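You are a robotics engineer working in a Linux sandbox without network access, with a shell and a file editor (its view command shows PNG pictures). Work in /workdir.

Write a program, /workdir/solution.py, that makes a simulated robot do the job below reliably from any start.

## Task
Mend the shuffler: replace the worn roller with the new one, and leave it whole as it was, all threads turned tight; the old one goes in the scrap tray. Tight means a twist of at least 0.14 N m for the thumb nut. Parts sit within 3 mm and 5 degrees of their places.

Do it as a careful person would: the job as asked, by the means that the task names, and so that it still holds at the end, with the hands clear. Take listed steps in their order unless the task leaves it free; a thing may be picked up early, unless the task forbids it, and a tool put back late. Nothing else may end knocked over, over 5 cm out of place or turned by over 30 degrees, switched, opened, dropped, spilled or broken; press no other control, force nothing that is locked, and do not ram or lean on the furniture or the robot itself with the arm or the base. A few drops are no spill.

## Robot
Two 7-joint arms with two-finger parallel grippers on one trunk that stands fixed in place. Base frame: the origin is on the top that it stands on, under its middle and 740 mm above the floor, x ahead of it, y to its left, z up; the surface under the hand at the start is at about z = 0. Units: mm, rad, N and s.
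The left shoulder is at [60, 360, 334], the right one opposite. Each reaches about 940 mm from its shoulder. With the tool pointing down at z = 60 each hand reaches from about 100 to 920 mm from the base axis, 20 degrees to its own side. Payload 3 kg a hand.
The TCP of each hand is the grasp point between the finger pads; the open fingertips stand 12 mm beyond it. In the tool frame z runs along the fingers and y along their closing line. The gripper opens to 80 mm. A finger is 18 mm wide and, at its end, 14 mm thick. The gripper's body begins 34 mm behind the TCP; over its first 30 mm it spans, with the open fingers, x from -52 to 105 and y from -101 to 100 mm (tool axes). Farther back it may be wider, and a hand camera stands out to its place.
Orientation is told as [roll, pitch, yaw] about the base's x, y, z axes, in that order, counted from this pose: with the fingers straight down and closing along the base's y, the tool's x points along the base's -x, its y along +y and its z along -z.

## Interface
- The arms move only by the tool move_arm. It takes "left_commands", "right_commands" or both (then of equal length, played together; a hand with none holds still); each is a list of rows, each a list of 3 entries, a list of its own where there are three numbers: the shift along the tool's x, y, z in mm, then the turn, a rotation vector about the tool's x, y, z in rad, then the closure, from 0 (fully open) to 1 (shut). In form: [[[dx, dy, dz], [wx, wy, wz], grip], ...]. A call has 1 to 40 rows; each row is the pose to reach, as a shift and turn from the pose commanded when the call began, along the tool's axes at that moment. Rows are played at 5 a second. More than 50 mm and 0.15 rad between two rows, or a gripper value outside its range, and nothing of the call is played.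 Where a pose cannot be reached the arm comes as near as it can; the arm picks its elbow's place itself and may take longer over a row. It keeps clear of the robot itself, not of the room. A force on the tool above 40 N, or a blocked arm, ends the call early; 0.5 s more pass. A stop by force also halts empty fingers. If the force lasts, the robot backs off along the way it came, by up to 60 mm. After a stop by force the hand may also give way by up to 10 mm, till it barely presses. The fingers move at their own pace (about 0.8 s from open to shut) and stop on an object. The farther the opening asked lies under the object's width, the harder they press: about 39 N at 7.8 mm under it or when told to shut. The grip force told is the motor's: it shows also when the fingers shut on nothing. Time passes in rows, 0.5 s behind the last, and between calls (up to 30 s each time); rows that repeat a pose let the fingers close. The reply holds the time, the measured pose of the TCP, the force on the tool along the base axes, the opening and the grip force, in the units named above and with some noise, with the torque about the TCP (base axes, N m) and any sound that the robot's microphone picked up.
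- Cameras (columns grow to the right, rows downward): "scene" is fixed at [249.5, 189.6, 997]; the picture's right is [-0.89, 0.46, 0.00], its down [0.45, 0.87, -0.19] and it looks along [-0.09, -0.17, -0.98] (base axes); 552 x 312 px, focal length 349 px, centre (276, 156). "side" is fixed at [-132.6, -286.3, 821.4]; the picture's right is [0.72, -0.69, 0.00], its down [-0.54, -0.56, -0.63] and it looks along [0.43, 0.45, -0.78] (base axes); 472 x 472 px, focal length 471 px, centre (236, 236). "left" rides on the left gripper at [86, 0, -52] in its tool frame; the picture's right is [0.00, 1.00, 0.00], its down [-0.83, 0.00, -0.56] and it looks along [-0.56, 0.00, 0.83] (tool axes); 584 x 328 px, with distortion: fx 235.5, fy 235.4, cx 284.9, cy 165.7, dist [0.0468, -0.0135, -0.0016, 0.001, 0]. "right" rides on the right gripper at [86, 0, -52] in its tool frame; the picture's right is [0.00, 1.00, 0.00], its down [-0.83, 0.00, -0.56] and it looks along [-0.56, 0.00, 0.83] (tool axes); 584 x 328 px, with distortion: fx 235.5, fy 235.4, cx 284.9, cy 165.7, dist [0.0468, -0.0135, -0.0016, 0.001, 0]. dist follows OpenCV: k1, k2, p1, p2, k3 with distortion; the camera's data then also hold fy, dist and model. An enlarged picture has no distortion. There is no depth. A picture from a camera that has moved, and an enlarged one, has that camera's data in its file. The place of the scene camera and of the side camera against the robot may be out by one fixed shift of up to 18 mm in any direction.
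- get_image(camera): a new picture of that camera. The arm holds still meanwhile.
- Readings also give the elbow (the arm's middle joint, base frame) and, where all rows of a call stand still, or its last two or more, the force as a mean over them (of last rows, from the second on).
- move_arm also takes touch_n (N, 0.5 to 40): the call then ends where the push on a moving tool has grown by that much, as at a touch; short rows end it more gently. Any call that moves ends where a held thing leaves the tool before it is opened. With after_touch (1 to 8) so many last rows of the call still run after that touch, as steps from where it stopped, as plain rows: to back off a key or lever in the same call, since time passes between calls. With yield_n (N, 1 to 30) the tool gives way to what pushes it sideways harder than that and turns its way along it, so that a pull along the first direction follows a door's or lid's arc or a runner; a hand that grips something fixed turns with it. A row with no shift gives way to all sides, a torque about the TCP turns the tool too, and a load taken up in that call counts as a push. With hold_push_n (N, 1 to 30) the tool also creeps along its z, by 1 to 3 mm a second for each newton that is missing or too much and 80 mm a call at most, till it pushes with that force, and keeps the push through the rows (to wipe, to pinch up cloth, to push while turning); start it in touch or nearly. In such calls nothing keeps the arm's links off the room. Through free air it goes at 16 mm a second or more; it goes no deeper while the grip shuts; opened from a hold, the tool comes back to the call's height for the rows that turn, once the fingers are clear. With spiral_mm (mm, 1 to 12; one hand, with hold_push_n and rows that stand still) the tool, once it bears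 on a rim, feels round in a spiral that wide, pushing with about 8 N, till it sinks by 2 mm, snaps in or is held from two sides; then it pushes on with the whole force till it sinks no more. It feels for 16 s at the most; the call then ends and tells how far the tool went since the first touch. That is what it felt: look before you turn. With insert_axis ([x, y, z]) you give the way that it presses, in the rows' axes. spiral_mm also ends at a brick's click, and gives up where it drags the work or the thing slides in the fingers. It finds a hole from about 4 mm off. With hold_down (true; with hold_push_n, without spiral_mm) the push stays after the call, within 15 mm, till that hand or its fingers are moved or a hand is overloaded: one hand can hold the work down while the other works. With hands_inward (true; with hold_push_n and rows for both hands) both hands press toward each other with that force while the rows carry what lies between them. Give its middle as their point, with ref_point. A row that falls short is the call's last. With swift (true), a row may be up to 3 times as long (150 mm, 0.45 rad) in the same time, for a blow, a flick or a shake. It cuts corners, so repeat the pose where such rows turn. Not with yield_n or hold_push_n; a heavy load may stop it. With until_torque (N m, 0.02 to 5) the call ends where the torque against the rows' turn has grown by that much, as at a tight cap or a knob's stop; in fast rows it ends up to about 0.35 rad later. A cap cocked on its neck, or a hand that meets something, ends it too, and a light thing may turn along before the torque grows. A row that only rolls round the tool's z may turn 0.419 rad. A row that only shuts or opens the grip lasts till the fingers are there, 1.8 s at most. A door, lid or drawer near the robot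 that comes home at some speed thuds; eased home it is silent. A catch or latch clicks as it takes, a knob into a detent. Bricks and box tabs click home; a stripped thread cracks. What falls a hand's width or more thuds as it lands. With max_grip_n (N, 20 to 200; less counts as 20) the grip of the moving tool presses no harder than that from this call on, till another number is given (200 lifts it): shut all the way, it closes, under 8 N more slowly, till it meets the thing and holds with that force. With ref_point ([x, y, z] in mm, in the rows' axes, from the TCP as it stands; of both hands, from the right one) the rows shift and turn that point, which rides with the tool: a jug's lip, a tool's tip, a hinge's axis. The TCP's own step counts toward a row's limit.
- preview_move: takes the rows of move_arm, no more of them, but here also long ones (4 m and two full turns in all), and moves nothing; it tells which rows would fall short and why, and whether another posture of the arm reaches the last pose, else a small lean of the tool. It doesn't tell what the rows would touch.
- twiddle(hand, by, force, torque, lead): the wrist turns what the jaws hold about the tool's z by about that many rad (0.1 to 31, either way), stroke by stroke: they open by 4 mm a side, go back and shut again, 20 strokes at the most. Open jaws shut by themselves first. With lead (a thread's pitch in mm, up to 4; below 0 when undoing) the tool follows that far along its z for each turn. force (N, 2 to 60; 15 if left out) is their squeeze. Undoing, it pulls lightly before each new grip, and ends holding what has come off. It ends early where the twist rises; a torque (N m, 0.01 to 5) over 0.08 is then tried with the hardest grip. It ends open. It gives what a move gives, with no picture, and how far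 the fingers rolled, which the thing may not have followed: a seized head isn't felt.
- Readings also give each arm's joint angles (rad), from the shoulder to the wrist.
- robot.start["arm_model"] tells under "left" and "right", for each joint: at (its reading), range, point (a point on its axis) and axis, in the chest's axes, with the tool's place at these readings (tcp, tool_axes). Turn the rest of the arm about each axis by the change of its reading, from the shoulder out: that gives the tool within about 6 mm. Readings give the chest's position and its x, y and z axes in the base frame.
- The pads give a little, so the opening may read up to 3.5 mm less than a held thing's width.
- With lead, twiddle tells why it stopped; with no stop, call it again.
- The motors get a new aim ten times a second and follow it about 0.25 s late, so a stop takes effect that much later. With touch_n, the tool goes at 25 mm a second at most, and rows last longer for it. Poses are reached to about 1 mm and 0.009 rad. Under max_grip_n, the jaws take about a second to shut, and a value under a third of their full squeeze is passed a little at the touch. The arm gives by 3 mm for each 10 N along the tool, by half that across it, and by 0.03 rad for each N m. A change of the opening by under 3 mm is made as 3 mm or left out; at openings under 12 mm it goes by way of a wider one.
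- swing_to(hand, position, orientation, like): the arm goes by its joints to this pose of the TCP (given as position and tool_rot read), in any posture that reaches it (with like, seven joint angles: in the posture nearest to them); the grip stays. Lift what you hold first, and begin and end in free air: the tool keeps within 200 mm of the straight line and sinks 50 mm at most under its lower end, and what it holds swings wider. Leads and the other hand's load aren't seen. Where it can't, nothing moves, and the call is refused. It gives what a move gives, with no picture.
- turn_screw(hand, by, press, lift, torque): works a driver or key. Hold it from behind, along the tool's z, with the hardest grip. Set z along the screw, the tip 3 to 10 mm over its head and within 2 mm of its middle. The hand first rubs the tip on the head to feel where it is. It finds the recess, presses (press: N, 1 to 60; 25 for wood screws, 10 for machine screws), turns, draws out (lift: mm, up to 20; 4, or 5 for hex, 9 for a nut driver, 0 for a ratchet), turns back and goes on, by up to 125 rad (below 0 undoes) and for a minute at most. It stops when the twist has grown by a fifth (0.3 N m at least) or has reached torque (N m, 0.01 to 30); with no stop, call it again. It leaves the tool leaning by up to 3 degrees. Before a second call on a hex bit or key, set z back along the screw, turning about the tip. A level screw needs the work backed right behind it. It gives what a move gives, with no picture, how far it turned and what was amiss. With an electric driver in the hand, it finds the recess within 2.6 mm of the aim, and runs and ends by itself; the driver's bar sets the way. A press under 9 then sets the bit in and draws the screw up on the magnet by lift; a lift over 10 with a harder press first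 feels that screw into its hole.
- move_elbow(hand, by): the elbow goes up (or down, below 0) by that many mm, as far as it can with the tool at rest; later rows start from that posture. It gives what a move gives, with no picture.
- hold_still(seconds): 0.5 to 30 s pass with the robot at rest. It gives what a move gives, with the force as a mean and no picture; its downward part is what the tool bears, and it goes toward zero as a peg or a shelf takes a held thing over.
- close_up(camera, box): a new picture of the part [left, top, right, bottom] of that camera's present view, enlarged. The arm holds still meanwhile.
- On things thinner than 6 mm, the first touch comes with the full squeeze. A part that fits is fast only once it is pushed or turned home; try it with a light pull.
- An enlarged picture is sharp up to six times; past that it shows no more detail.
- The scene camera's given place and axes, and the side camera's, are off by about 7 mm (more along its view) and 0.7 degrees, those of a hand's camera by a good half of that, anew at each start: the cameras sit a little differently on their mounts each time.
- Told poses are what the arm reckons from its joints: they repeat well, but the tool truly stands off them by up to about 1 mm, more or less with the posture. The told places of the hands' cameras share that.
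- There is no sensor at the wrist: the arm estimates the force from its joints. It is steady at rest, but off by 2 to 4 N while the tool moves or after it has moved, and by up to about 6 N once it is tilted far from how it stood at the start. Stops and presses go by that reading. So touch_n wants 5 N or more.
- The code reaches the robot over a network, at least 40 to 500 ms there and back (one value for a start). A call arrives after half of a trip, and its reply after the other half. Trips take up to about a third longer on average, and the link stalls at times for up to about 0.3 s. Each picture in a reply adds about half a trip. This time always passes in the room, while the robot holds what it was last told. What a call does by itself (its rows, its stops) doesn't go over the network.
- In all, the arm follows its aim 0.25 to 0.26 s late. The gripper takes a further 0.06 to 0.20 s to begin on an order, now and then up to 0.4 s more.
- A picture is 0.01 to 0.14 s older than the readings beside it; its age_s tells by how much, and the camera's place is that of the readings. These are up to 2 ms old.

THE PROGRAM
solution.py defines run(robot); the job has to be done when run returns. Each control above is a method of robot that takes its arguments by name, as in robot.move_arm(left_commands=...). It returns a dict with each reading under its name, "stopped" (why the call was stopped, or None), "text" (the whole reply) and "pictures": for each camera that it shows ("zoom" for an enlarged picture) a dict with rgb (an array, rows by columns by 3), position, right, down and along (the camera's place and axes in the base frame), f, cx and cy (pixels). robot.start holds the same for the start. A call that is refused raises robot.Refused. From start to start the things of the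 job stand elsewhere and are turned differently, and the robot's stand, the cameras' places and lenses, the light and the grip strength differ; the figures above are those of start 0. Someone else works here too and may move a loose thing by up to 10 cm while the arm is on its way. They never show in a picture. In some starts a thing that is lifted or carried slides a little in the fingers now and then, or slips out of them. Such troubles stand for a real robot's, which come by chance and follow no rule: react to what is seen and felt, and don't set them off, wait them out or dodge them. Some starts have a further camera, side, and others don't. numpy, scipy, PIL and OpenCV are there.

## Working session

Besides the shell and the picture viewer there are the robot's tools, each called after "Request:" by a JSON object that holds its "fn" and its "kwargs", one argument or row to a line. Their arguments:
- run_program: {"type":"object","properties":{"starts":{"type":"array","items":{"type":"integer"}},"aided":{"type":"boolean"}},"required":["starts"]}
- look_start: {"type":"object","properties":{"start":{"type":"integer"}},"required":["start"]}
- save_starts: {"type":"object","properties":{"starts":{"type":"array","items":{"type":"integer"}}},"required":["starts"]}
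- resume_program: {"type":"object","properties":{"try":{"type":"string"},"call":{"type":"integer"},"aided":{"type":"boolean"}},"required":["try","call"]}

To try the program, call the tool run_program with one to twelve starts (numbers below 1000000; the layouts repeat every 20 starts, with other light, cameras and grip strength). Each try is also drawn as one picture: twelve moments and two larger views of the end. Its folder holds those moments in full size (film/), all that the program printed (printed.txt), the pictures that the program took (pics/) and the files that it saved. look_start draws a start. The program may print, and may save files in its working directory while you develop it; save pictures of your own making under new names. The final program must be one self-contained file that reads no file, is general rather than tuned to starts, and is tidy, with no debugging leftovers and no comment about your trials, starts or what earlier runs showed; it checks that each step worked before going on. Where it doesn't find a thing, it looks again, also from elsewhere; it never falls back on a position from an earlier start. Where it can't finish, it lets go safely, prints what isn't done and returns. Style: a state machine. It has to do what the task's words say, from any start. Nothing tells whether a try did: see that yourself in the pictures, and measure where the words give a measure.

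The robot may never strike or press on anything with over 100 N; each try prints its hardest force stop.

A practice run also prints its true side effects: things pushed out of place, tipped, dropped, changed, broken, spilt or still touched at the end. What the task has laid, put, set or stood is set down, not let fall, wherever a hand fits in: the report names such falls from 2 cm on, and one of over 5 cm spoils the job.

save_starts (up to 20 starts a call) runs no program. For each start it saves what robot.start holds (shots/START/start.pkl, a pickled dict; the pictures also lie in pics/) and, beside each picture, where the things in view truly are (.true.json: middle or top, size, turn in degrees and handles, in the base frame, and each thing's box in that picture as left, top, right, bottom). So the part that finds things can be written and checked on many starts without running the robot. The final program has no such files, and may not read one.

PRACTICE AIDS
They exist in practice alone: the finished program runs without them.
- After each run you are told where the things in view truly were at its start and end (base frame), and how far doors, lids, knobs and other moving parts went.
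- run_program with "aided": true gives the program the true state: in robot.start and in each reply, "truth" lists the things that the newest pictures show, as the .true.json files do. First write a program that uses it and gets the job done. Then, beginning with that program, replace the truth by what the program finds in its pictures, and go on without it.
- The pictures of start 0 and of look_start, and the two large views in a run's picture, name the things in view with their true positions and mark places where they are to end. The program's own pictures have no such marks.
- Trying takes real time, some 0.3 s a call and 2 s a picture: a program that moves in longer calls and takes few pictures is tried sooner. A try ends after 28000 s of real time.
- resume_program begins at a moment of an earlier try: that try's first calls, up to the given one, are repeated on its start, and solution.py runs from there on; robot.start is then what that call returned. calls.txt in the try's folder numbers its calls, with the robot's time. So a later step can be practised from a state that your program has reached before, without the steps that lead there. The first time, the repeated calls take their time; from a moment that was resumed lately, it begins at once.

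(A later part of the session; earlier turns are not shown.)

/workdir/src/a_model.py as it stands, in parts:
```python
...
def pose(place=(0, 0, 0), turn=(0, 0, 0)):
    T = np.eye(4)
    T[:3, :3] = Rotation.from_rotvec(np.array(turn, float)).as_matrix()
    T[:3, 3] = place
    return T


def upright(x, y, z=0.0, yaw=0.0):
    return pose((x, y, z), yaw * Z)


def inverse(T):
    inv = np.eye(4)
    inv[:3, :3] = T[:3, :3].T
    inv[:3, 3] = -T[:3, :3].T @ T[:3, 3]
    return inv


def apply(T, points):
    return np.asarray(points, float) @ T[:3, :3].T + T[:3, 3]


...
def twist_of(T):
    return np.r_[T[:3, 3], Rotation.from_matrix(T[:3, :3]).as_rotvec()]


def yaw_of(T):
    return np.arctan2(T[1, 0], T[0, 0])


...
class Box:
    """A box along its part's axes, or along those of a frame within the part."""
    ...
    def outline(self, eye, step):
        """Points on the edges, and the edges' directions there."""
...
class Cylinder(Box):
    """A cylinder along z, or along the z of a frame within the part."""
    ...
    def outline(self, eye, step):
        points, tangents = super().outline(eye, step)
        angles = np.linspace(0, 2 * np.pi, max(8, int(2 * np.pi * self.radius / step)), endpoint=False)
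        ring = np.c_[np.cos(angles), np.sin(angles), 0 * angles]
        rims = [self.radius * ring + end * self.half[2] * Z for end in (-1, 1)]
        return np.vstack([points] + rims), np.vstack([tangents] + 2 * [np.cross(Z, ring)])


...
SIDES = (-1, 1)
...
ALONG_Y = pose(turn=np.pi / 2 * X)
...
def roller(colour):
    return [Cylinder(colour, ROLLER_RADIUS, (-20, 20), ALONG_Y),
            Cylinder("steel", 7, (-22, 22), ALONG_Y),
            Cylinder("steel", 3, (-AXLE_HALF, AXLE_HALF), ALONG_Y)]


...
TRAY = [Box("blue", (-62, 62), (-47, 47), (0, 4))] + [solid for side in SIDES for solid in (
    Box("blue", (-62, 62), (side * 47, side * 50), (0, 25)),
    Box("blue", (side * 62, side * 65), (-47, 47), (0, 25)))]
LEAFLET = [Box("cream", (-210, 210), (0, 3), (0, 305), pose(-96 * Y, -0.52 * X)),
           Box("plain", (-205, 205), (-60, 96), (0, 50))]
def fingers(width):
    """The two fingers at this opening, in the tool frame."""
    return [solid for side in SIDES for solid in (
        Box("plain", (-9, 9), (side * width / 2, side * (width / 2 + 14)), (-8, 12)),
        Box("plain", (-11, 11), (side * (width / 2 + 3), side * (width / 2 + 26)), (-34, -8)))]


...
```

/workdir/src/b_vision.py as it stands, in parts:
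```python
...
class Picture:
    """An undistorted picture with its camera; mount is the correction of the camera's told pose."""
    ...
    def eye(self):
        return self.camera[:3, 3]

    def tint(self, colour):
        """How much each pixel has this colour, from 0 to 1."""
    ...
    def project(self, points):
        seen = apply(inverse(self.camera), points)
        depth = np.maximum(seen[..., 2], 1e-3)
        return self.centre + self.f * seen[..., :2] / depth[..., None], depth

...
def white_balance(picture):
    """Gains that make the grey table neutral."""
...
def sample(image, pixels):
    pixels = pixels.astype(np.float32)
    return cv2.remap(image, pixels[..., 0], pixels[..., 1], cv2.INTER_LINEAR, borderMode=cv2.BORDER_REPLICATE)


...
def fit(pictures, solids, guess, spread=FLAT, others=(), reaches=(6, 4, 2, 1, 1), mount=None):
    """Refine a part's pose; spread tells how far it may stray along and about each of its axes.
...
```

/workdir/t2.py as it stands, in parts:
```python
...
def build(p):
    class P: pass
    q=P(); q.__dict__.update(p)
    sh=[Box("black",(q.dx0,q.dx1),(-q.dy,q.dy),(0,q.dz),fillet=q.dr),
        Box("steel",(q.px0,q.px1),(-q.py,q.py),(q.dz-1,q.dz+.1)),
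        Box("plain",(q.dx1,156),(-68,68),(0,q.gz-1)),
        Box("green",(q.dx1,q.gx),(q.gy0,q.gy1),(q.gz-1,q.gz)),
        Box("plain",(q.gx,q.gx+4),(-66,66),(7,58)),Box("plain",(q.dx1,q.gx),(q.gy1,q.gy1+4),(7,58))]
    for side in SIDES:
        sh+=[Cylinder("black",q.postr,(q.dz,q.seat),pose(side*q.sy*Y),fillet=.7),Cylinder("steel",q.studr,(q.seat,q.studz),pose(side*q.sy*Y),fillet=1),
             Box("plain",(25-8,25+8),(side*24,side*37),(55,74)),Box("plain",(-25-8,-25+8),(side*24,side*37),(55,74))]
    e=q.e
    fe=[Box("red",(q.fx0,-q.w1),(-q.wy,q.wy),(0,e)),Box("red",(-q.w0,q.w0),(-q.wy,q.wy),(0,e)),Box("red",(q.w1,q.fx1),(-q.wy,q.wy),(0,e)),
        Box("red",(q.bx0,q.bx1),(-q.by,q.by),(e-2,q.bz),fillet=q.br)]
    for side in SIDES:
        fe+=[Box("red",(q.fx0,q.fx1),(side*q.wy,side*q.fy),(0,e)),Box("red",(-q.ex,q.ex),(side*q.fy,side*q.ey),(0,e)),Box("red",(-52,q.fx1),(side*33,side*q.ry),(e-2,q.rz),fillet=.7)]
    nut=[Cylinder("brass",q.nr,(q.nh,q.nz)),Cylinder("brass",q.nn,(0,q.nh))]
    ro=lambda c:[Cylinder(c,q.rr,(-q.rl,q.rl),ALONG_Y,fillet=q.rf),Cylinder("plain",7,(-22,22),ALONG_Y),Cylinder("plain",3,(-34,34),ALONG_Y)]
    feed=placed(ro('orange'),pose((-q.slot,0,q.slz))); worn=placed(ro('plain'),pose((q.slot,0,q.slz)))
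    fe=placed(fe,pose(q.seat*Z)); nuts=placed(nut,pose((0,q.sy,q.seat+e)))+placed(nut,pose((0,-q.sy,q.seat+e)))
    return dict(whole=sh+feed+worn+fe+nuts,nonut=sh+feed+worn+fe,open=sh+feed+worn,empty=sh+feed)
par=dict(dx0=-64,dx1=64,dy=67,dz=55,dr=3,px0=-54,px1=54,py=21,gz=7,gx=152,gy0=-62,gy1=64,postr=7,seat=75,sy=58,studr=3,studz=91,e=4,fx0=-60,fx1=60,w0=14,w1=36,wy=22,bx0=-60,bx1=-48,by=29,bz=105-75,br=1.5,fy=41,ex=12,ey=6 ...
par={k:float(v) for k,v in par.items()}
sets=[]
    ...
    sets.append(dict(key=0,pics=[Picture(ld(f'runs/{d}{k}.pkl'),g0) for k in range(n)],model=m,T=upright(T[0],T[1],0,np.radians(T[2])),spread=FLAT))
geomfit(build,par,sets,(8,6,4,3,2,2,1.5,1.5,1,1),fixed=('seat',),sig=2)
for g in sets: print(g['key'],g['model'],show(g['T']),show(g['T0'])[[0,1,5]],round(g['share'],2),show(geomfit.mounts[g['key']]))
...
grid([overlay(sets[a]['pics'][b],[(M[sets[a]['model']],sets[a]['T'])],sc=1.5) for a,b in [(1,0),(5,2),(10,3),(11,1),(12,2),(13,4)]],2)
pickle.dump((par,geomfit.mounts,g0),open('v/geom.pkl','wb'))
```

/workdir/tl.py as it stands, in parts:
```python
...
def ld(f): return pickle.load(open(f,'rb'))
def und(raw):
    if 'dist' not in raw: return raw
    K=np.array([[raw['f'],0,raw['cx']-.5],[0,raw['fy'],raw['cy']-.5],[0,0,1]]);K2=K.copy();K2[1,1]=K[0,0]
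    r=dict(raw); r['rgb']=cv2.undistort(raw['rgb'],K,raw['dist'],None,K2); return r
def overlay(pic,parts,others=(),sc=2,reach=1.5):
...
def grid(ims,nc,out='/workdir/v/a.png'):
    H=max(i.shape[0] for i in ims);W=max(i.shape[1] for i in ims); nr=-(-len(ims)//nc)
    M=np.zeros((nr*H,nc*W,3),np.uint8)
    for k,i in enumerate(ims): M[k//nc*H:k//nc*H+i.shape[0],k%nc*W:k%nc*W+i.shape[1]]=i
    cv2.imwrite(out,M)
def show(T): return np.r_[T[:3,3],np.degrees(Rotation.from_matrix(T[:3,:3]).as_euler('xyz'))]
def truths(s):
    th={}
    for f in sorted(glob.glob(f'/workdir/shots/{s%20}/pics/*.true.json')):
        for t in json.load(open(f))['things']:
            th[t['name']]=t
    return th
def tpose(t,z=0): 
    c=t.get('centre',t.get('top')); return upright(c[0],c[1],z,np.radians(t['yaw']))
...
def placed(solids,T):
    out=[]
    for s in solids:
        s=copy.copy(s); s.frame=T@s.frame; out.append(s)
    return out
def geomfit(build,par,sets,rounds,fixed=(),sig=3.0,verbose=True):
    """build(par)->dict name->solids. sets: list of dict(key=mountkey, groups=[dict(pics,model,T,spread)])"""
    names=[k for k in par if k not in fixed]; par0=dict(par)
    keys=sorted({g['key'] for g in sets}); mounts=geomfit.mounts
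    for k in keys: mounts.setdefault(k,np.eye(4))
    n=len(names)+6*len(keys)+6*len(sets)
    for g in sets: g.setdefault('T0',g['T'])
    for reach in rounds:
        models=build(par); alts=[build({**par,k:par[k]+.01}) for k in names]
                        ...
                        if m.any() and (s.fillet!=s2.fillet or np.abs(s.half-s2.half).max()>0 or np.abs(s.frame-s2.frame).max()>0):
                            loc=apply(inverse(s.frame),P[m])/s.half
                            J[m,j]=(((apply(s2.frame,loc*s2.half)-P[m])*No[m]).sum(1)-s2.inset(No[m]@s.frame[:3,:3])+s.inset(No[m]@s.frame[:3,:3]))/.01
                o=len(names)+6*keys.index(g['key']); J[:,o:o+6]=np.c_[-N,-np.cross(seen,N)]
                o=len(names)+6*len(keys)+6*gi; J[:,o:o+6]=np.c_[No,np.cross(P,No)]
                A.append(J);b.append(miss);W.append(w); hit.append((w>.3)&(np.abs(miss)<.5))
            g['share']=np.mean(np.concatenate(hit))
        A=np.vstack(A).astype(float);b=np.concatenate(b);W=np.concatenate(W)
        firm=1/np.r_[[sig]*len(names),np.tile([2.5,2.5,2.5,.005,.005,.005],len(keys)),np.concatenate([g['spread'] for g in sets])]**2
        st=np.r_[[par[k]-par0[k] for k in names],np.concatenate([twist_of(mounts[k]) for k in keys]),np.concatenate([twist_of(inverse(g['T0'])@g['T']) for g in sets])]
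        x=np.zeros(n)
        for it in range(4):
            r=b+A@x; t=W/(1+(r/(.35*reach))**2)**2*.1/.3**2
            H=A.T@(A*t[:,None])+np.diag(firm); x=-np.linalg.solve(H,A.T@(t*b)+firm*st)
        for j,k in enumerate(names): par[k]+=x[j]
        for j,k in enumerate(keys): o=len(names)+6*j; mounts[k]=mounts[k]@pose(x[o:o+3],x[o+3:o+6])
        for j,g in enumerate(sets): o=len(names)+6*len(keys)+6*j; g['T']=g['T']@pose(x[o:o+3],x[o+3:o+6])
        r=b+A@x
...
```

View /workdir/v/a.png

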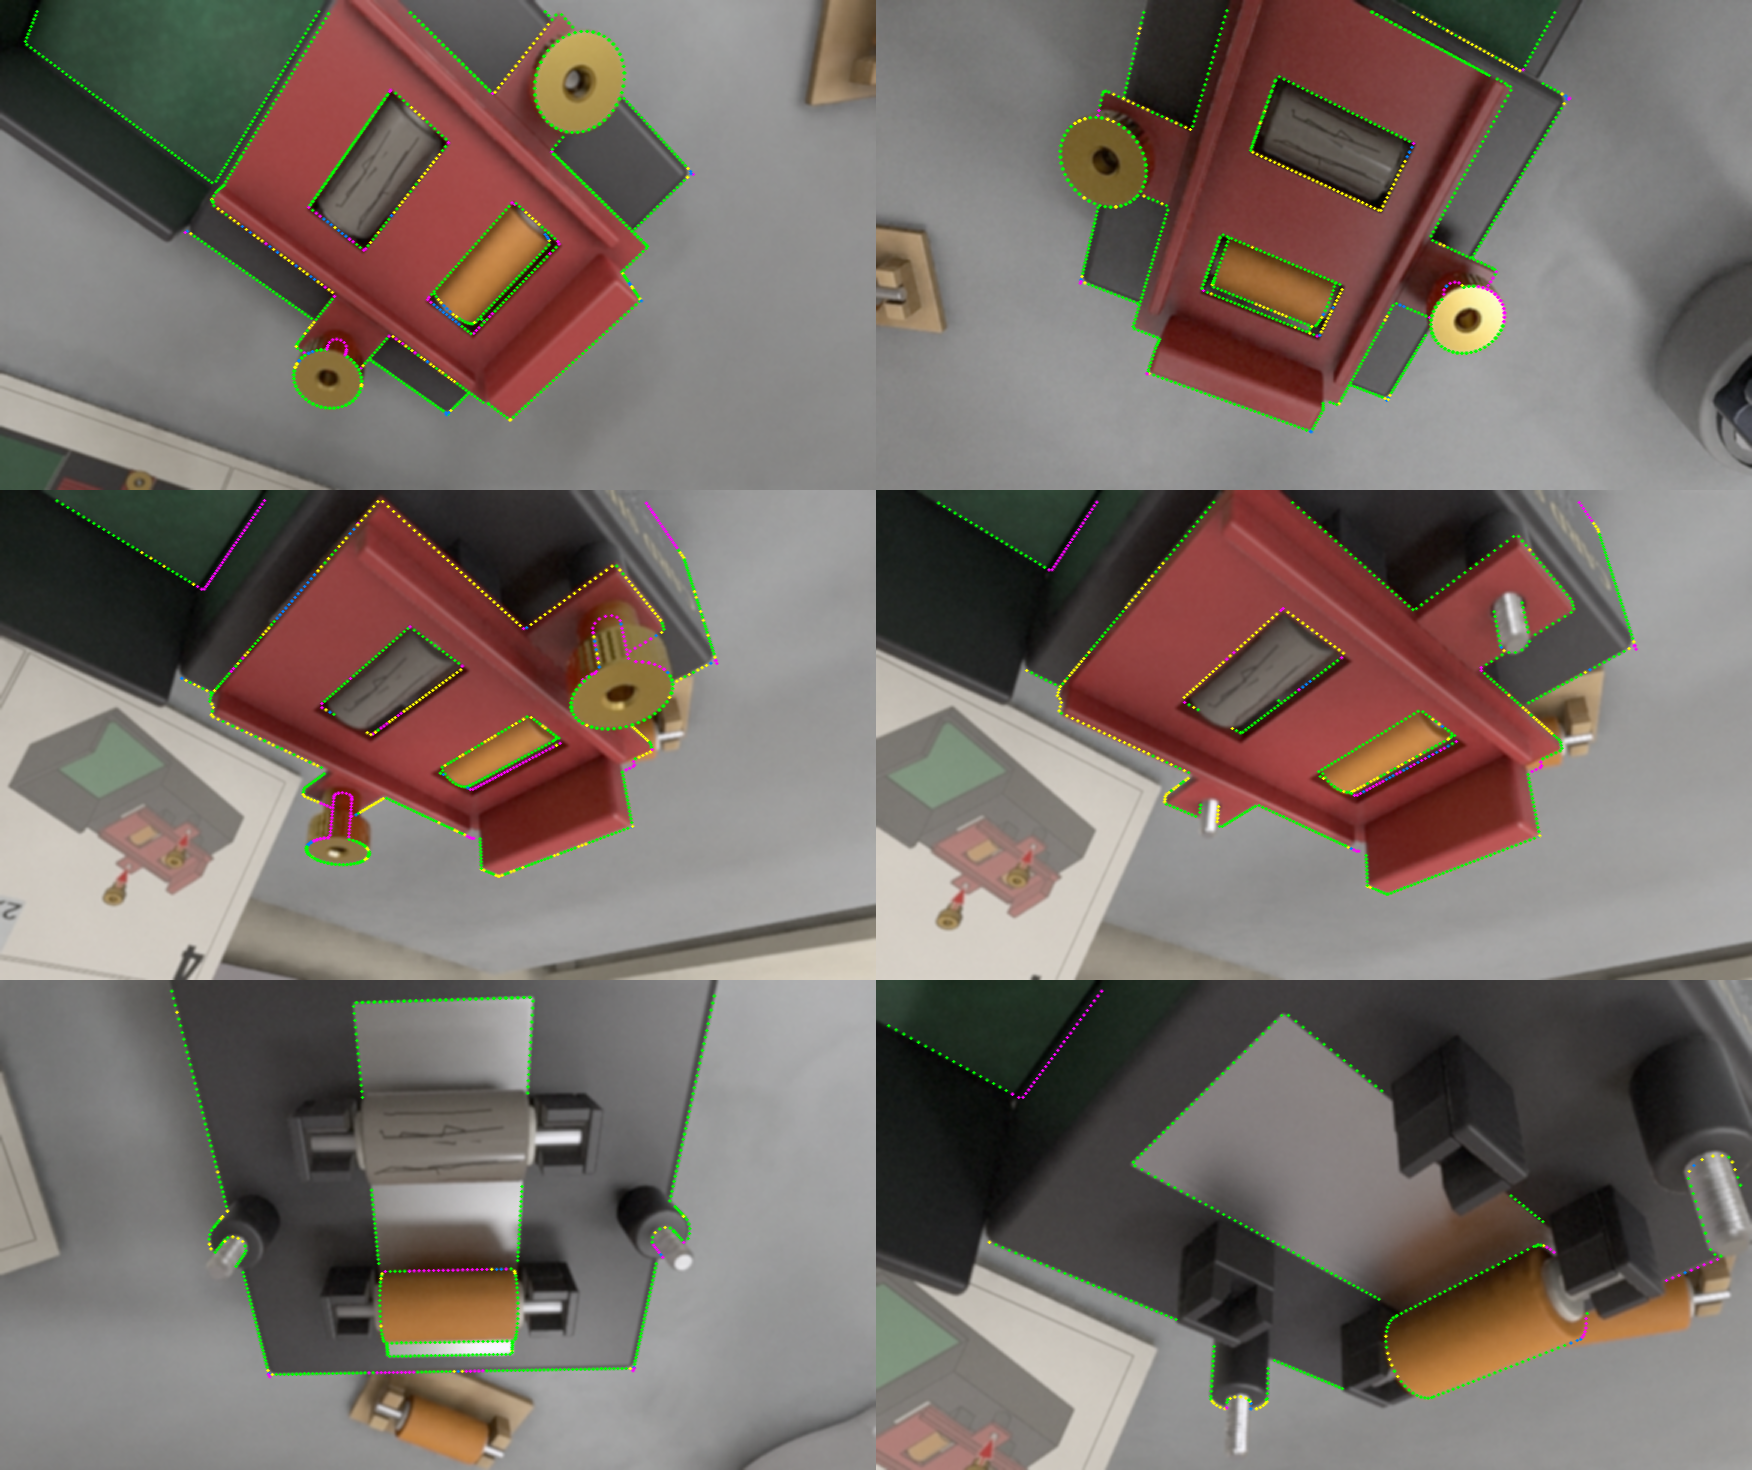

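```bash
cd /workdir && python3 - <<'EOF'
s=open('t2.py').read()
s=s.replace('nut=[Cylinder("brass",q.nr,(q.nh,q.nz)),Cylinder("brass",q.nn,(0,q.nh))]','nut=[Cylinder("brass",q.nr,(q.nz-.2,q.nz)),Cylinder("plain",11.4,(12,q.nz-.2)),Cylinder("plain",7,(0,12))]')
s=s.replace('Box("red",(q.fx0,-q.w1),(-q.wy,q.wy),(0,e)),Box("red",(-q.w0,q.w0),(-q.wy,q.wy),(0,e)),Box("red",(q.w1,q.fx1),(-q.wy,q.wy),(0,e))','Box("red",(q.fx0,-q.w1m),(-q.wy,q.wy),(0,e),fillet=q.fr),Box("red",(-q.w0m,q.w0),(-q.wy,q.wy),(0,e),fillet=q.fr),Box("red",(q.w1,q.fx1),(-q.wy,q.wy),(0,e),fillet=q.fr)')
s=s.replace('(side*q.wy,side*q.fy),(0,e)),Box("red",(-q.ex,q.ex),(side*q.fy,side*q.ey),(0,e))','(side*q.wy,side*q.fy),(0,e),fillet=q.fr),Box("red",(-q.ex,q.ex),(side*q.fy,side*q.ey),(0,e),fillet=q.fr)')
s=s.replace("par={k:float(v) for k,v in par.items()}","par.update(dx0=-63,dx1=67,dy=68,dr=4,px0=-53,px1=55,py=22,gz=16,gx=149,gy0=-60,gy1=60,fx0=-59,fx1=61,w0m=14,w1m=36,fr=.5,bx0=-59,bx1=-47,by=30,ry=37,nr=11.5,wy=23);par.pop('nh');par.pop('nn')\npar={k:float(v) for k,v in par.items()}")
s=s.replace("fixed=('seat',)","fixed=('seat','e')").replace("(8,6,4,3,2,2,1.5,1.5,1,1)","(8,6,4,2,1.5,1,1)").replace("[2.5,2.5,2.5","[3.5,3.5,5.5")
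open('t2.py','w').write(s)
s=open('tl.py').read().replace("[2.5,2.5,2.5,.005","[3.5,3.5,5.5,.005"); open('tl.py','w').write(s)
EOF
python3 t2.py | cut -c1-900
cat > t3.py <<'EOF'
from tl import *
par,mounts,g0=ld('v/geom.pkl'); m=mounts[0]
def ortho(pic,T,z,ext,s=7,gr=5):
    xs=np.arange(ext[0],ext[1],1/s); ys=np.arange(ext[3],ext[2],-1/s); Xg,Yg=np.meshgrid(xs,ys)
    u=pic.project(apply(T,np.stack([Xg,Yg,0*Xg+z],-1)))[0]
    im=(np.clip(sample(pic.rgb,u),0,1)**.7*255).astype('u1')[...,::-1].copy()
    ov=im.copy()
    for g in range(-300,301,gr):
        x=int(round((g-ext[0])*s)); y=int(round((ext[3]-g)*s))
        cv2.line(ov,(x,0),(x,im.shape[0]),(255,255,0),1); cv2.line(ov,(0,y),(im.shape[1],y),(255,255,0),1)
    im=cv2.addWeighted(im,.8,ov,.2,0)
    for g in range(-300,301,gr*2):
        x=int(round((g-ext[0])*s)); y=int(round((ext[3]-g)*s))
        cv2.putText(im,str(g),(x+1,10),0,.35,(0,255,255),1); cv2.putText(im,str(g),(1,y-1),0,.35,(0,255,255),1)
    return im
if __name__=='__main__':
    pics=[Picture(ld(f'runs/009_start0/j{k}.pkl'),g0,m) for k in range(5)]
    ro=[Cylinder('orange',11,(-20,20),ALONG_Y,.6),Cylinder('plain',7,(-22,22),ALONG_Y),Cylinder('plain',3,(-34,34),ALONG_Y)]
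    T,sh,_=fit(pics,ro,upright(296,302,19,np.radians(-112)),np.array([10,10,3,.001,.001,.3])); print(show(T),sh)
    T0=upright(T[0,3],T[1,3],0,yaw_of(T))
    def build(p): return dict(r=[Box('wood',(p['x0'],p['x1']),(p['y0'],p['y1']),(0,p['z']),fillet=.5)]+placed(roller('plain'),pose(19*Z))+[Box('plain',(-12,12),(e*25,e*34),(3,21)) for e in SIDES])
    geomfit.mounts={0:m}
    ims=[ortho(pics[1],T0,21,(-30,30,-45,45)),ortho(pics[3],T0,21,(-30,30,-45,45))]
    for z in (4,): ims+=[ortho(pics[1],T0,z,(-30,30,-45,45)),ortho(pics[0],T0,z,(-30,30,-45,45))]
    Ts=upright(306.68,177.27,0,np.radians(-82.89))
    for k,z in ((2,75),(0,75),(5,75),(2,66)):
        ims.append(ortho(Picture(ld(f'runs/009_start0/i{k}.pkl'),g0,m),Ts,z,(-5,55,-45,45)))
    grid(ims,4)
EOF
python3 t3.py
```

```text
[0.98 0.99 1.04]
reach 8 med 0.224 share 0.7
reach 6 med 0.16 share 0.828
reach 4 med 0.154 share 0.834
reach 2 med 0.143 share 0.844
reach 1.5 med 0.138 share 0.847
reach 1 med 0.132 share 0.848
reach 1 med 0.132 share 0.848
dx0=-62.58(0.12) dx1=66.56(0.13) dy=67.49(0.12) dz=54.98(0.10) dr=4.26(0.21) px0=-53.03(0.17) px1=54.83(0.14) py=22.03(0.06) gz=16.64(0.18) gx=148.42(0.27) gy0=-59.69(0.12) gy1=59.95(0.13) postr=7.19(0.09) sy=57.82(0.11) studr=3.05(0.08) studz=90.09(0.40) fx0=-58.76(0.13) fx1=60.88(0.11) w0=13.50(0.05) w1=36.25(0.08) wy=22.67(0.05) bx0=-58.80(0.14) bx1=-47.31(0.22) by=29.77(0.09) bz=29.29(0.16) br=1.85(0.33) fy=40.92(0.08) ex=11.92(0.04) ey=67.56(0.14) ry=36.87(0.11) rz=11.37(0.14) nr=11.51(0.03) nz=23.47(0.08) rr=10.96(0.04) rl=19.79(0.09) rf=0.50(0.25) slot=24.51(0.07) slz=68.56(0.09) w0m=13.53(0.05) w1m=36.25(0.08) fr=0.43(0.08)
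3 whole [ 264.46  127.35    0.     -0.      0.   -140.94] [ 264.  126. -141.] 0.88 [ 1.93 -4.11  0.23 -0.16  0.28  0.15]
4 whole [ 313.55  184.64   -0.     -0.      0.   -112.68] [ 313.  183. -113.] 0.85 [ 1.94  3.62 -1.73 -0.07 -0.15 -0.14]
7 whole [274.48 148.7   -0.    -0.     0.   -68.34] [275. 147. -68.] 0.88 [ 2.02 -1.   -6.26 -0.21  0.16  0.11]
8 whole [163.51  98.71  -0.    -0.     0.   -80.17] [164.  97. -80.] 0.87 [-0.88  4.18 -2.66  0.04 -0.07 -0.05]
9 whole [ 412.86   44.15    0.     -0.      0.   -121.47] [ 412.   44. -121.] 0.85 [-4.1  -4.09  2.31  0.02 -0.28 -0.19]
10 whole [228.27  91.82  -0.    -0.    -0.   -71.83] [228.  91. -72.] 0.87 [ 4.19  2.15  1.09 -0.09  0.04  0.01]
14 whole [ 365.85  176.68   -0.      0.     -0.   -109.52] [ 365.  176. -109.] 0.75 [ 3.6   0.95  2.32 -0.11  0.17  0.11]
15 whole [313.94 119.51  -0.    -0.    -0.   -73.62] [314. 119. -73.] 0.83 [-2.21  4.01 -0.05 -0.36 -0.21 -0.12]
16 whole [ 422.32  211.34    0.     -0.     -0.   -116.94] [ 423.  211. -117.] 0.87 [ 5.53 -5.58  6.84  0.04 -0.17 -0.15]
18 whole [ 330.34  206.81   -0.     -0.     -0.   -118.29] [ 330.  207. -118.] 0.84 [-0.93  0.92 -5.6  -0.04 -0.34 -0.18]
0 whole [308.2 178.8  -0.   -0.    0.  -83.6] [308. 178. -84.] 0.82 [-1.94 -1.11  9.26 -0.16 -0.4   0.27]
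0 nonut [306.57 177.7   -0.     0.    -0.   -82.92] [306.4 177.2 -83.2] 0.84 [-1.94 -1.11  9.26 -0.16 -0.4   0.27]
0 open [306.55 177.83  -0.    -0.    -0.   -82.91] [306.4 177.2 -83.2] 0.86 [-1.94 -1.11  9.26 -0.16 -0.4   0.27]
0 empty [306.69 177.23  -0.     0.     0.   -82.88] [306.4 177.2 -83.2] 0.92 [-1.94 -1.11  9.26 -0.16 -0.4   0.27]
[ 296.36  301.84   19.03   -0.      0.   -111.72] 0.9220389805097451
```

View /workdir/v/a.png

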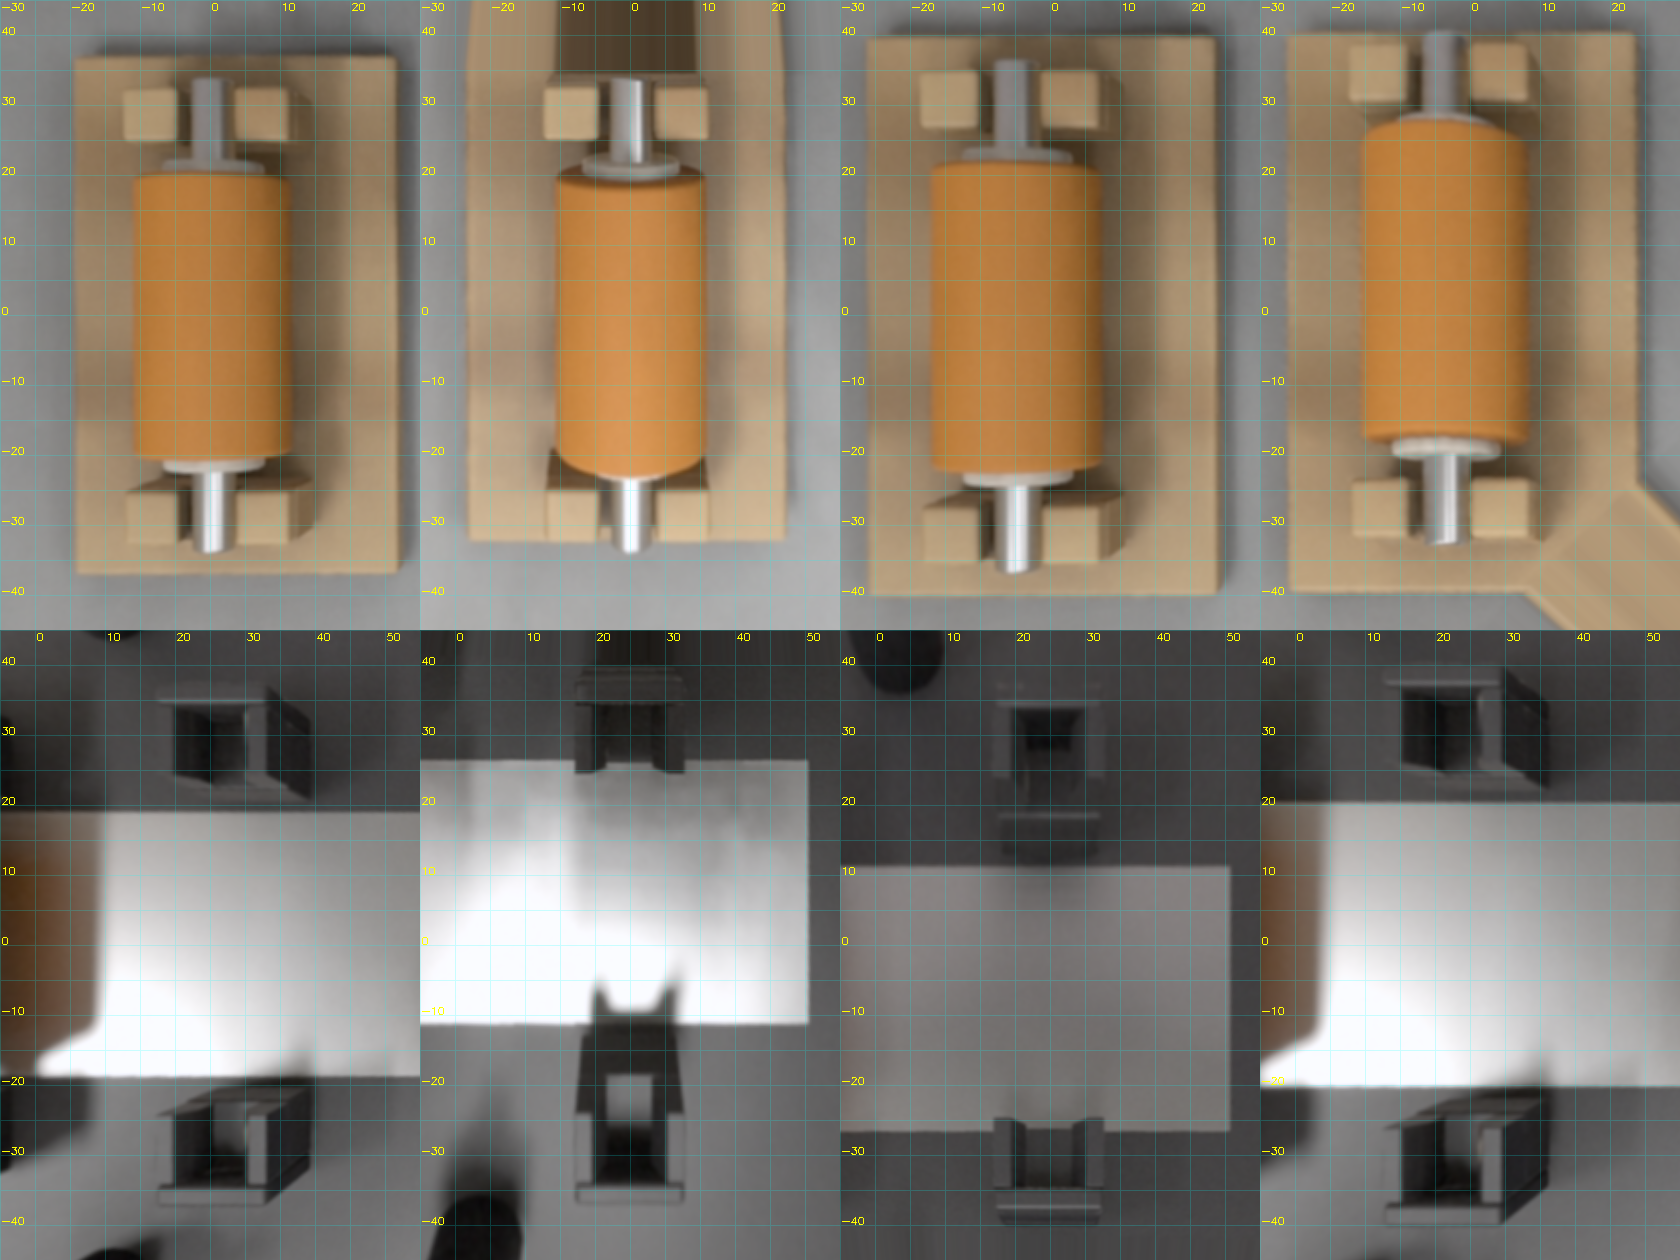

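```bash
cd /workdir && cat > t4.py <<'EOF'
from tl import *
par,mounts,g0=ld('v/geom.pkl'); m=mounts[0]
R0=np.diag([-1.,1,-1])
def toolof(raw):
    T=np.eye(4); T[:3,:3]=Rotation.from_euler('xyz',raw['tool'][1]).as_matrix()@R0; T[:3,3]=raw['tool'][0]; return T
def build(p):
    return dict(n=[Cylinder('brass',p['r'],(p['h'],p['z']),fillet=p['f']),Cylinder('brass',p['n'],(0,p['h']),fillet=p['f2'])])
par=dict(r=11.5,h=12.,z=23.7,n=7.,f=.1,f2=.3)
geomfit.mounts={0:m}
raws=[ld(f'runs/006_start0/h{k}.pkl') for k in range(5)]
for r in raws: print(r['tool'],[ (t['centre'],t['tilt']) for t in r['truth'] if t['name']=='thumb nut'])
sets=[]
for k in range(3):
    r=raws[k]; Tt=toolof(r); p=Picture(r,g0,m)
    T0=Tt@pose((0,0,23),np.pi*Y)
    T,sh,_=fit([p],build(par)['n'],T0,np.array([3,1,3,.02,.1,1e-4]),others=[(fingers(21),Tt)],reaches=(4,3,2,1,1))
    print(show(inverse(Tt)@T@pose(turn=np.pi*Y)),sh)
    sets.append(dict(key=0,pics=[p],model='n',T=T,spread=np.array([3,1,3,.02,.1,1e-4]),others=[(fingers(21),Tt)],step=.7))
ps=[Picture(r,g0,m) for r in raws[3:]]
T,sh,_=fit(ps,build(par)['n'],upright(391,-40),np.array([5,5,1,1e-4,1e-4,1e-4])); print(show(T),sh)
sets.append(dict(key=0,pics=ps,model='n',T=T,spread=np.array([5,5,1,1e-4,1e-4,1e-4]),step=.7))
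src=open('tl.py').read()
geomfit.mounts={0:m}
import tl
def gf(*a,**k):
    return geomfit(*a,**k)
ims=[]
for g in sets:
    for p in g['pics']: ims.append(overlay(p,[(build(par)['n'],g['T'])],g.get('others',()),sc=1.5))
def wire(im,pic,solids,T,sc=1.5):
    for s in solids:
        F=T@s.frame; P=apply(F,s.outline(apply(inverse(F),pic.eye),.7)[0])
        for a in pic.project(P)[0]: cv2.circle(im,tuple(int(x) for x in (a+.5)*sc),0,(0,0,255),-1)
wire(ims[2],sets[2]['pics'][0],fingers(21),toolof(raws[2]))
r=ld('runs/009_start0/j6.pkl'); p=Picture(r,g0,m); Tt=toolof(r)
ro=[Cylinder('orange',11,(-19.85,19.85),ALONG_Y,.5),Cylinder('steel',7,(-22,22),ALONG_Y),Cylinder('steel',3,(-34,34),ALONG_Y)]
T,sh,_=fit([p],ro,Tt@pose((0,0,5),np.pi/2*Z),np.array([1,4,3,.15,1e-4,.02]),others=[(fingers(21),Tt)],reaches=(4,3,2,1,1)); print(show(inverse(Tt)@T),sh,r['tool'],[t for t in r['truth'] if t['name']=='new roller'])
ims.append(overlay(p,[(ro,T)],[(fingers(21),Tt)],sc=1.5)); wire(ims[-1],p,ro[1:],T)
grid(ims,2)
EOF
python3 t4.py
```

```text
([365.2, 184.8, 113.4], [-0.007, 0.004, -1.271]) [([250.0, 172.0, 91.0], 0), ([365.0, 185.0, 102.0], 1)]
([365.6, 184.7, 132.6], [-0.007, 0.004, -1.271]) [([250.0, 172.0, 91.0], 0), ([365.0, 185.0, 122.0], 1)]
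([390.7, -40.6, 149.6], [-0.002, 0.0, 1.681]) [([250.0, 172.0, 91.0], 0), ([391.0, -41.0, 139.0], 0)]
([391.0, -40.1, 22.8], [-0.002, 0.0, 1.681]) [([250.0, 172.0, 91.0], 0), ([391.0, -40.0, 12.0], 0)]
([390.4, -40.6, 82.6], [-0.002, 0.0, 1.681]) [([250.0, 172.0, 91.0], 0), ([391.0, -40.0, 12.0], 0)]
[ 2.54  0.51 22.32 -1.    3.95 -0.03] 0.7051282051282052
[ 3.2   0.57 22.19 -1.41  3.97 -0.05] 0.6923076923076923
[ 3.59 -0.57 21.35  0.22  6.14  0.01] 0.9873417721518988
[391.35 -39.13  -0.82  -0.     0.    -0.  ] 0.8859649122807017
[ 0.23 -0.52  6.18  0.38  0.   89.69] 0.9902912621359223 ([298.3, 298.0, 47.9], [-0.031, -0.005, 2.77]) [{'name': 'new roller', 'centre': [299.0, 298.0, 43.0], 'size': [22.0, 68.0, 22.0], 'yaw': -111.0, 'tilt': 14, 'foot_top_z': [29.0, 56.0]}]
```

View /workdir/v/a.png

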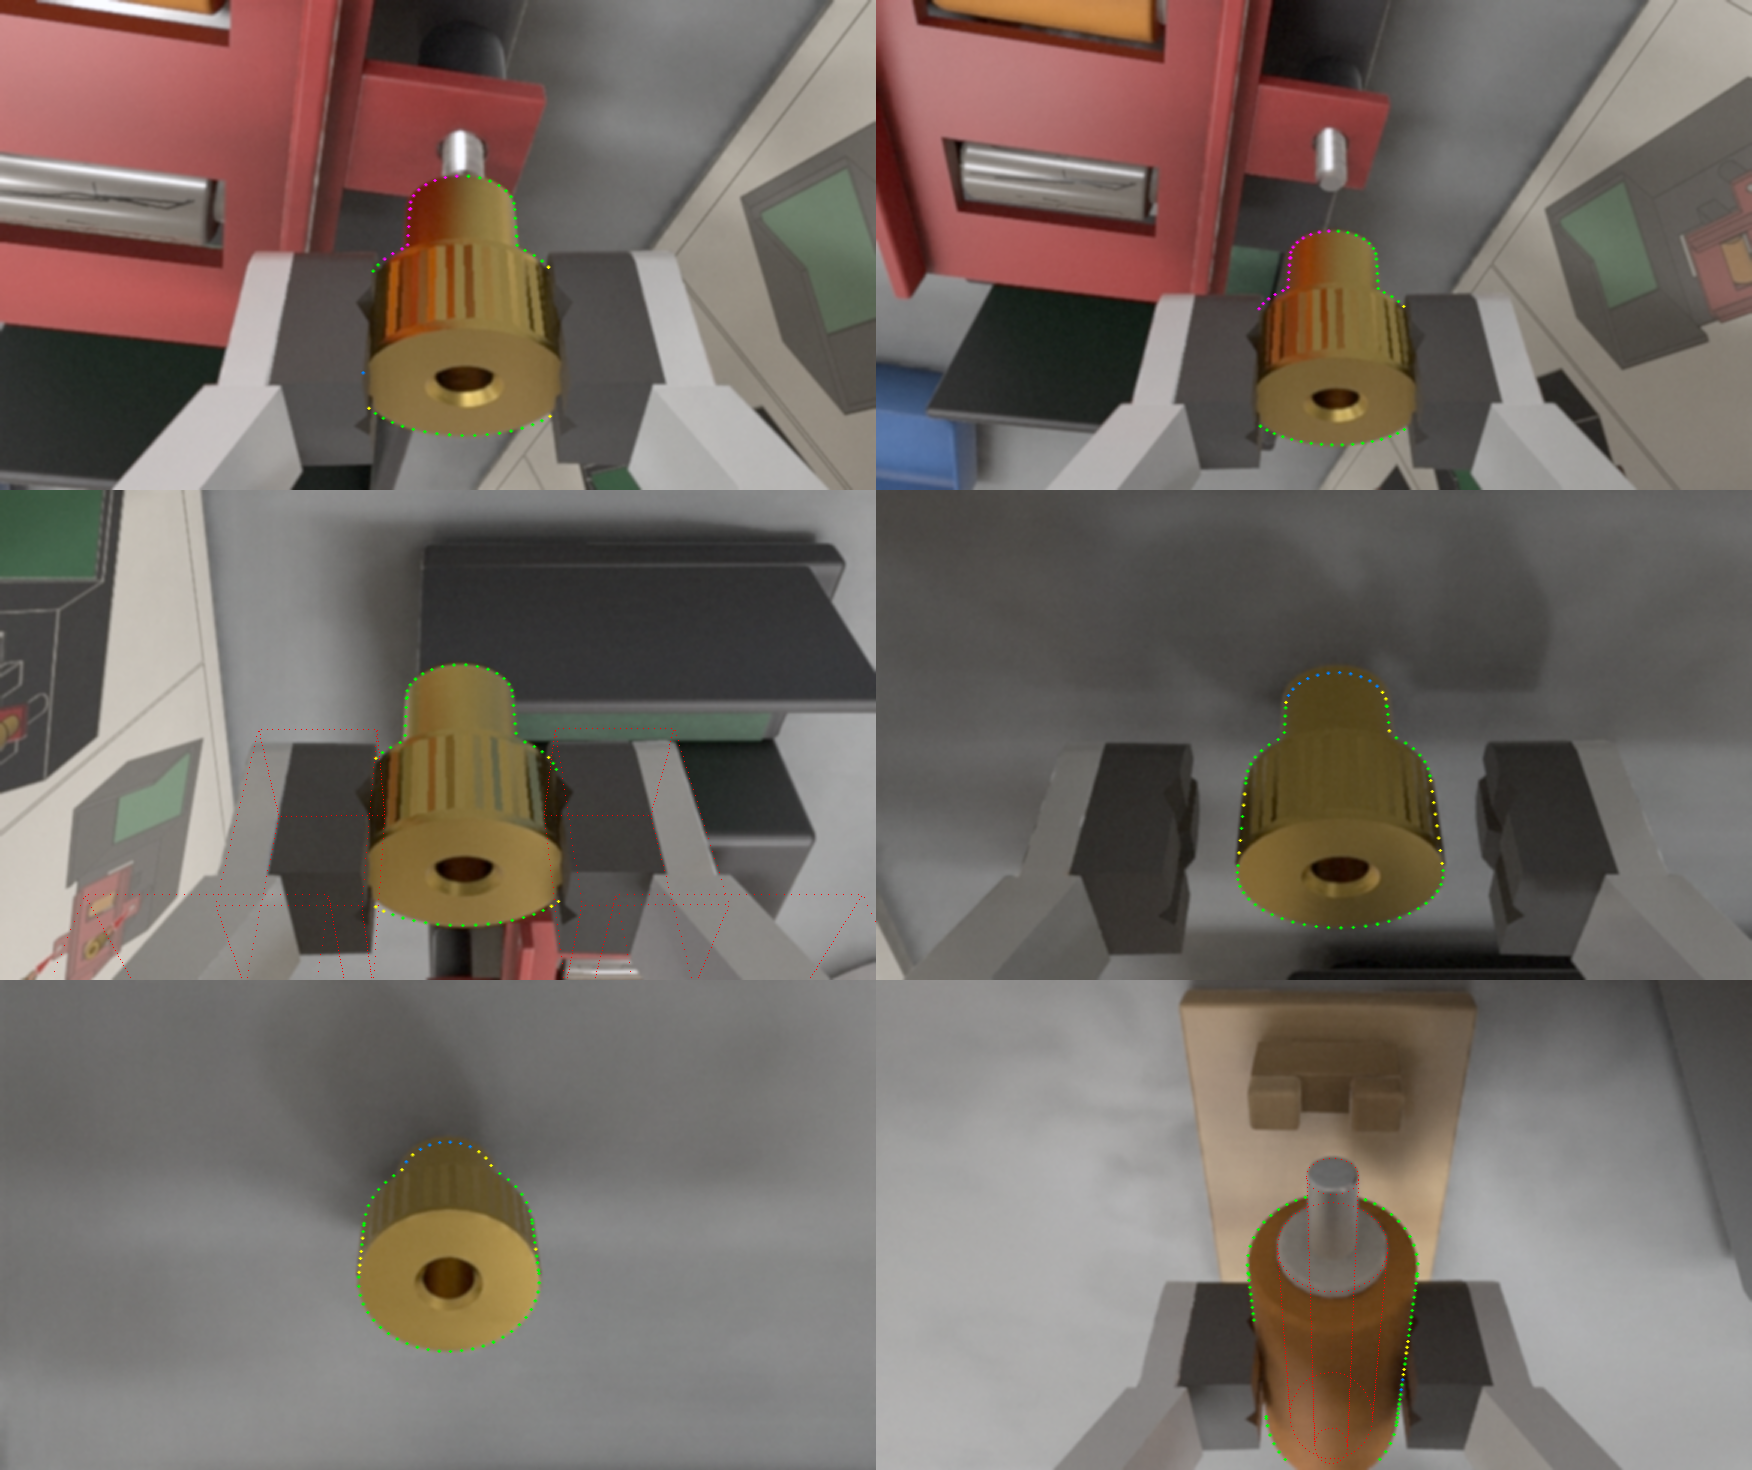

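```bash
cd /workdir && python3 - <<'EOF'
s=open('tl.py').read()
s=s.replace("verbose=True):","verbose=True,pin=False):").replace("np.tile([3.5,3.5,5.5,.005,.005,.005],len(keys))","np.tile([1e-4]*3+[1e-7]*3 if pin else [3.5,3.5,5.5,.005,.005,.005],len(keys))").replace("np.concatenate([twist_of(mounts[k]) for k in keys])","np.concatenate([twist_of(mounts[k])*(not pin) for k in keys])")
s+='''
R0=np.diag([-1.,1,-1])
def toolof(raw):
    T=np.eye(4); T[:3,:3]=Rotation.from_euler('xyz',raw['tool'][1]).as_matrix()@R0; T[:3,3]=raw['tool'][0]; return T
def wire(im,pic,solids,T,sc=1.5,step=.7):
    for s in solids:
        F=T@s.frame; P=apply(F,s.outline(apply(inverse(F),pic.eye),step)[0])
        for a in pic.project(P)[0]:
            if np.abs(a).max()<5000: cv2.circle(im,tuple(int(x) for x in (a+.5)*sc),0,(0,0,255),-1)
    return im
'''
open('tl.py','w').write(s)
EOF
cat > t5.py <<'EOF'
from tl import *
par,mounts,g0=ld('v/geom.pkl'); m=mounts[0]
def build(p):
    return dict(n=[Cylinder('brass',p['r'],(p['h'],p['z']),fillet=p['f']),Cylinder('brass',p['n'],(0,p['h']),fillet=p['f2'])])
par=dict(r=11.5,h=12.,z=23.7,n=7.,f=.1,f2=.3)
geomfit.mounts={0:m}
raws=[ld(f'runs/006_start0/h{k}.pkl') for k in range(5)]
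sets=[]
for k in range(3):
    r=raws[k]; Tt=toolof(r); p=Picture(r,g0,m)
    sets.append(dict(key=0,pics=[p],model='n',T=Tt@pose((0,0,22.8),np.pi*Y),spread=np.array([1,1,.5,.02,.003,1e-4]),others=[(fingers(21),Tt)],step=.7))
sets.append(dict(key=0,pics=[Picture(r,g0,m) for r in raws[3:]],model='n',T=upright(391,-40),spread=np.array([5,5,.3,1e-4,1e-4,1e-4]),step=.7))
geomfit(build,par,sets,(3,2,1.5,1,1),pin=True,verbose=False)
for g,r in zip(sets,raws): print(show(inverse(toolof(r))@g['T']@pose(turn=np.pi*Y)),g['share'])
ims=[overlay(sets[k]['pics'][0],[(build(par)['n'],sets[k]['T'])],sets[k].get('others',()),sc=1) for k in (2,3)]
# tray
pics=[Picture(ld(f'runs/007_start0/f{k}.pkl'),g0,m) for k in (7,8)]
T,sh,_=fit(pics,TRAY,upright(205,-150,0,-np.pi/2)); print(show(T),sh); ims.append(overlay(pics[0],[(TRAY,T)],sc=1))
# leaflet
for s,n in ((4,'scene'),(10,'scene'),(14,'s2'),(8,'s2'),(7,'s1'),(16,'s2')):
    raw=und(ld(f'runs/010_start{s}/{n}.pkl')); g=white_balance(Picture(raw,1)); p=Picture(raw,g,mounts[s] if n!='scene' else np.eye(4))
    im=(np.clip(p.rgb,0,1)**.7*255).astype('u1')[...,::-1].copy()
    ims.append(wire(im,p,LEAFLET[:1],tpose(truths(s)['leaflet']),1,2))
    if s in (10,14,8): ims.append(cv2.cvtColor((p.tint('cream')*255).astype('u1'),cv2.COLOR_GRAY2BGR))
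grid(ims,3)
EOF
python3 t5.py
```

```text
r=11.74(0.12) h=11.86(0.67) z=23.11(0.41) n=7.36(0.16) f=0.65(0.81) f2=-1.86(0.73)
[-0.06  0.3  22.8  -0.03  0.   -0.  ] 0.6923076923076923
[ 0.24  0.39 22.83 -0.02 -0.    0.  ] 0.6698113207547169
[-0.4  -0.46 22.6   0.03  0.    0.  ] 0.9807692307692307
[-0.88 -0.42 22.96  0.01  0.11 96.31] 0.9938650306748467
[ 205.97 -150.93   -0.      0.     -0.    -89.92] 0.5868055555555556
```

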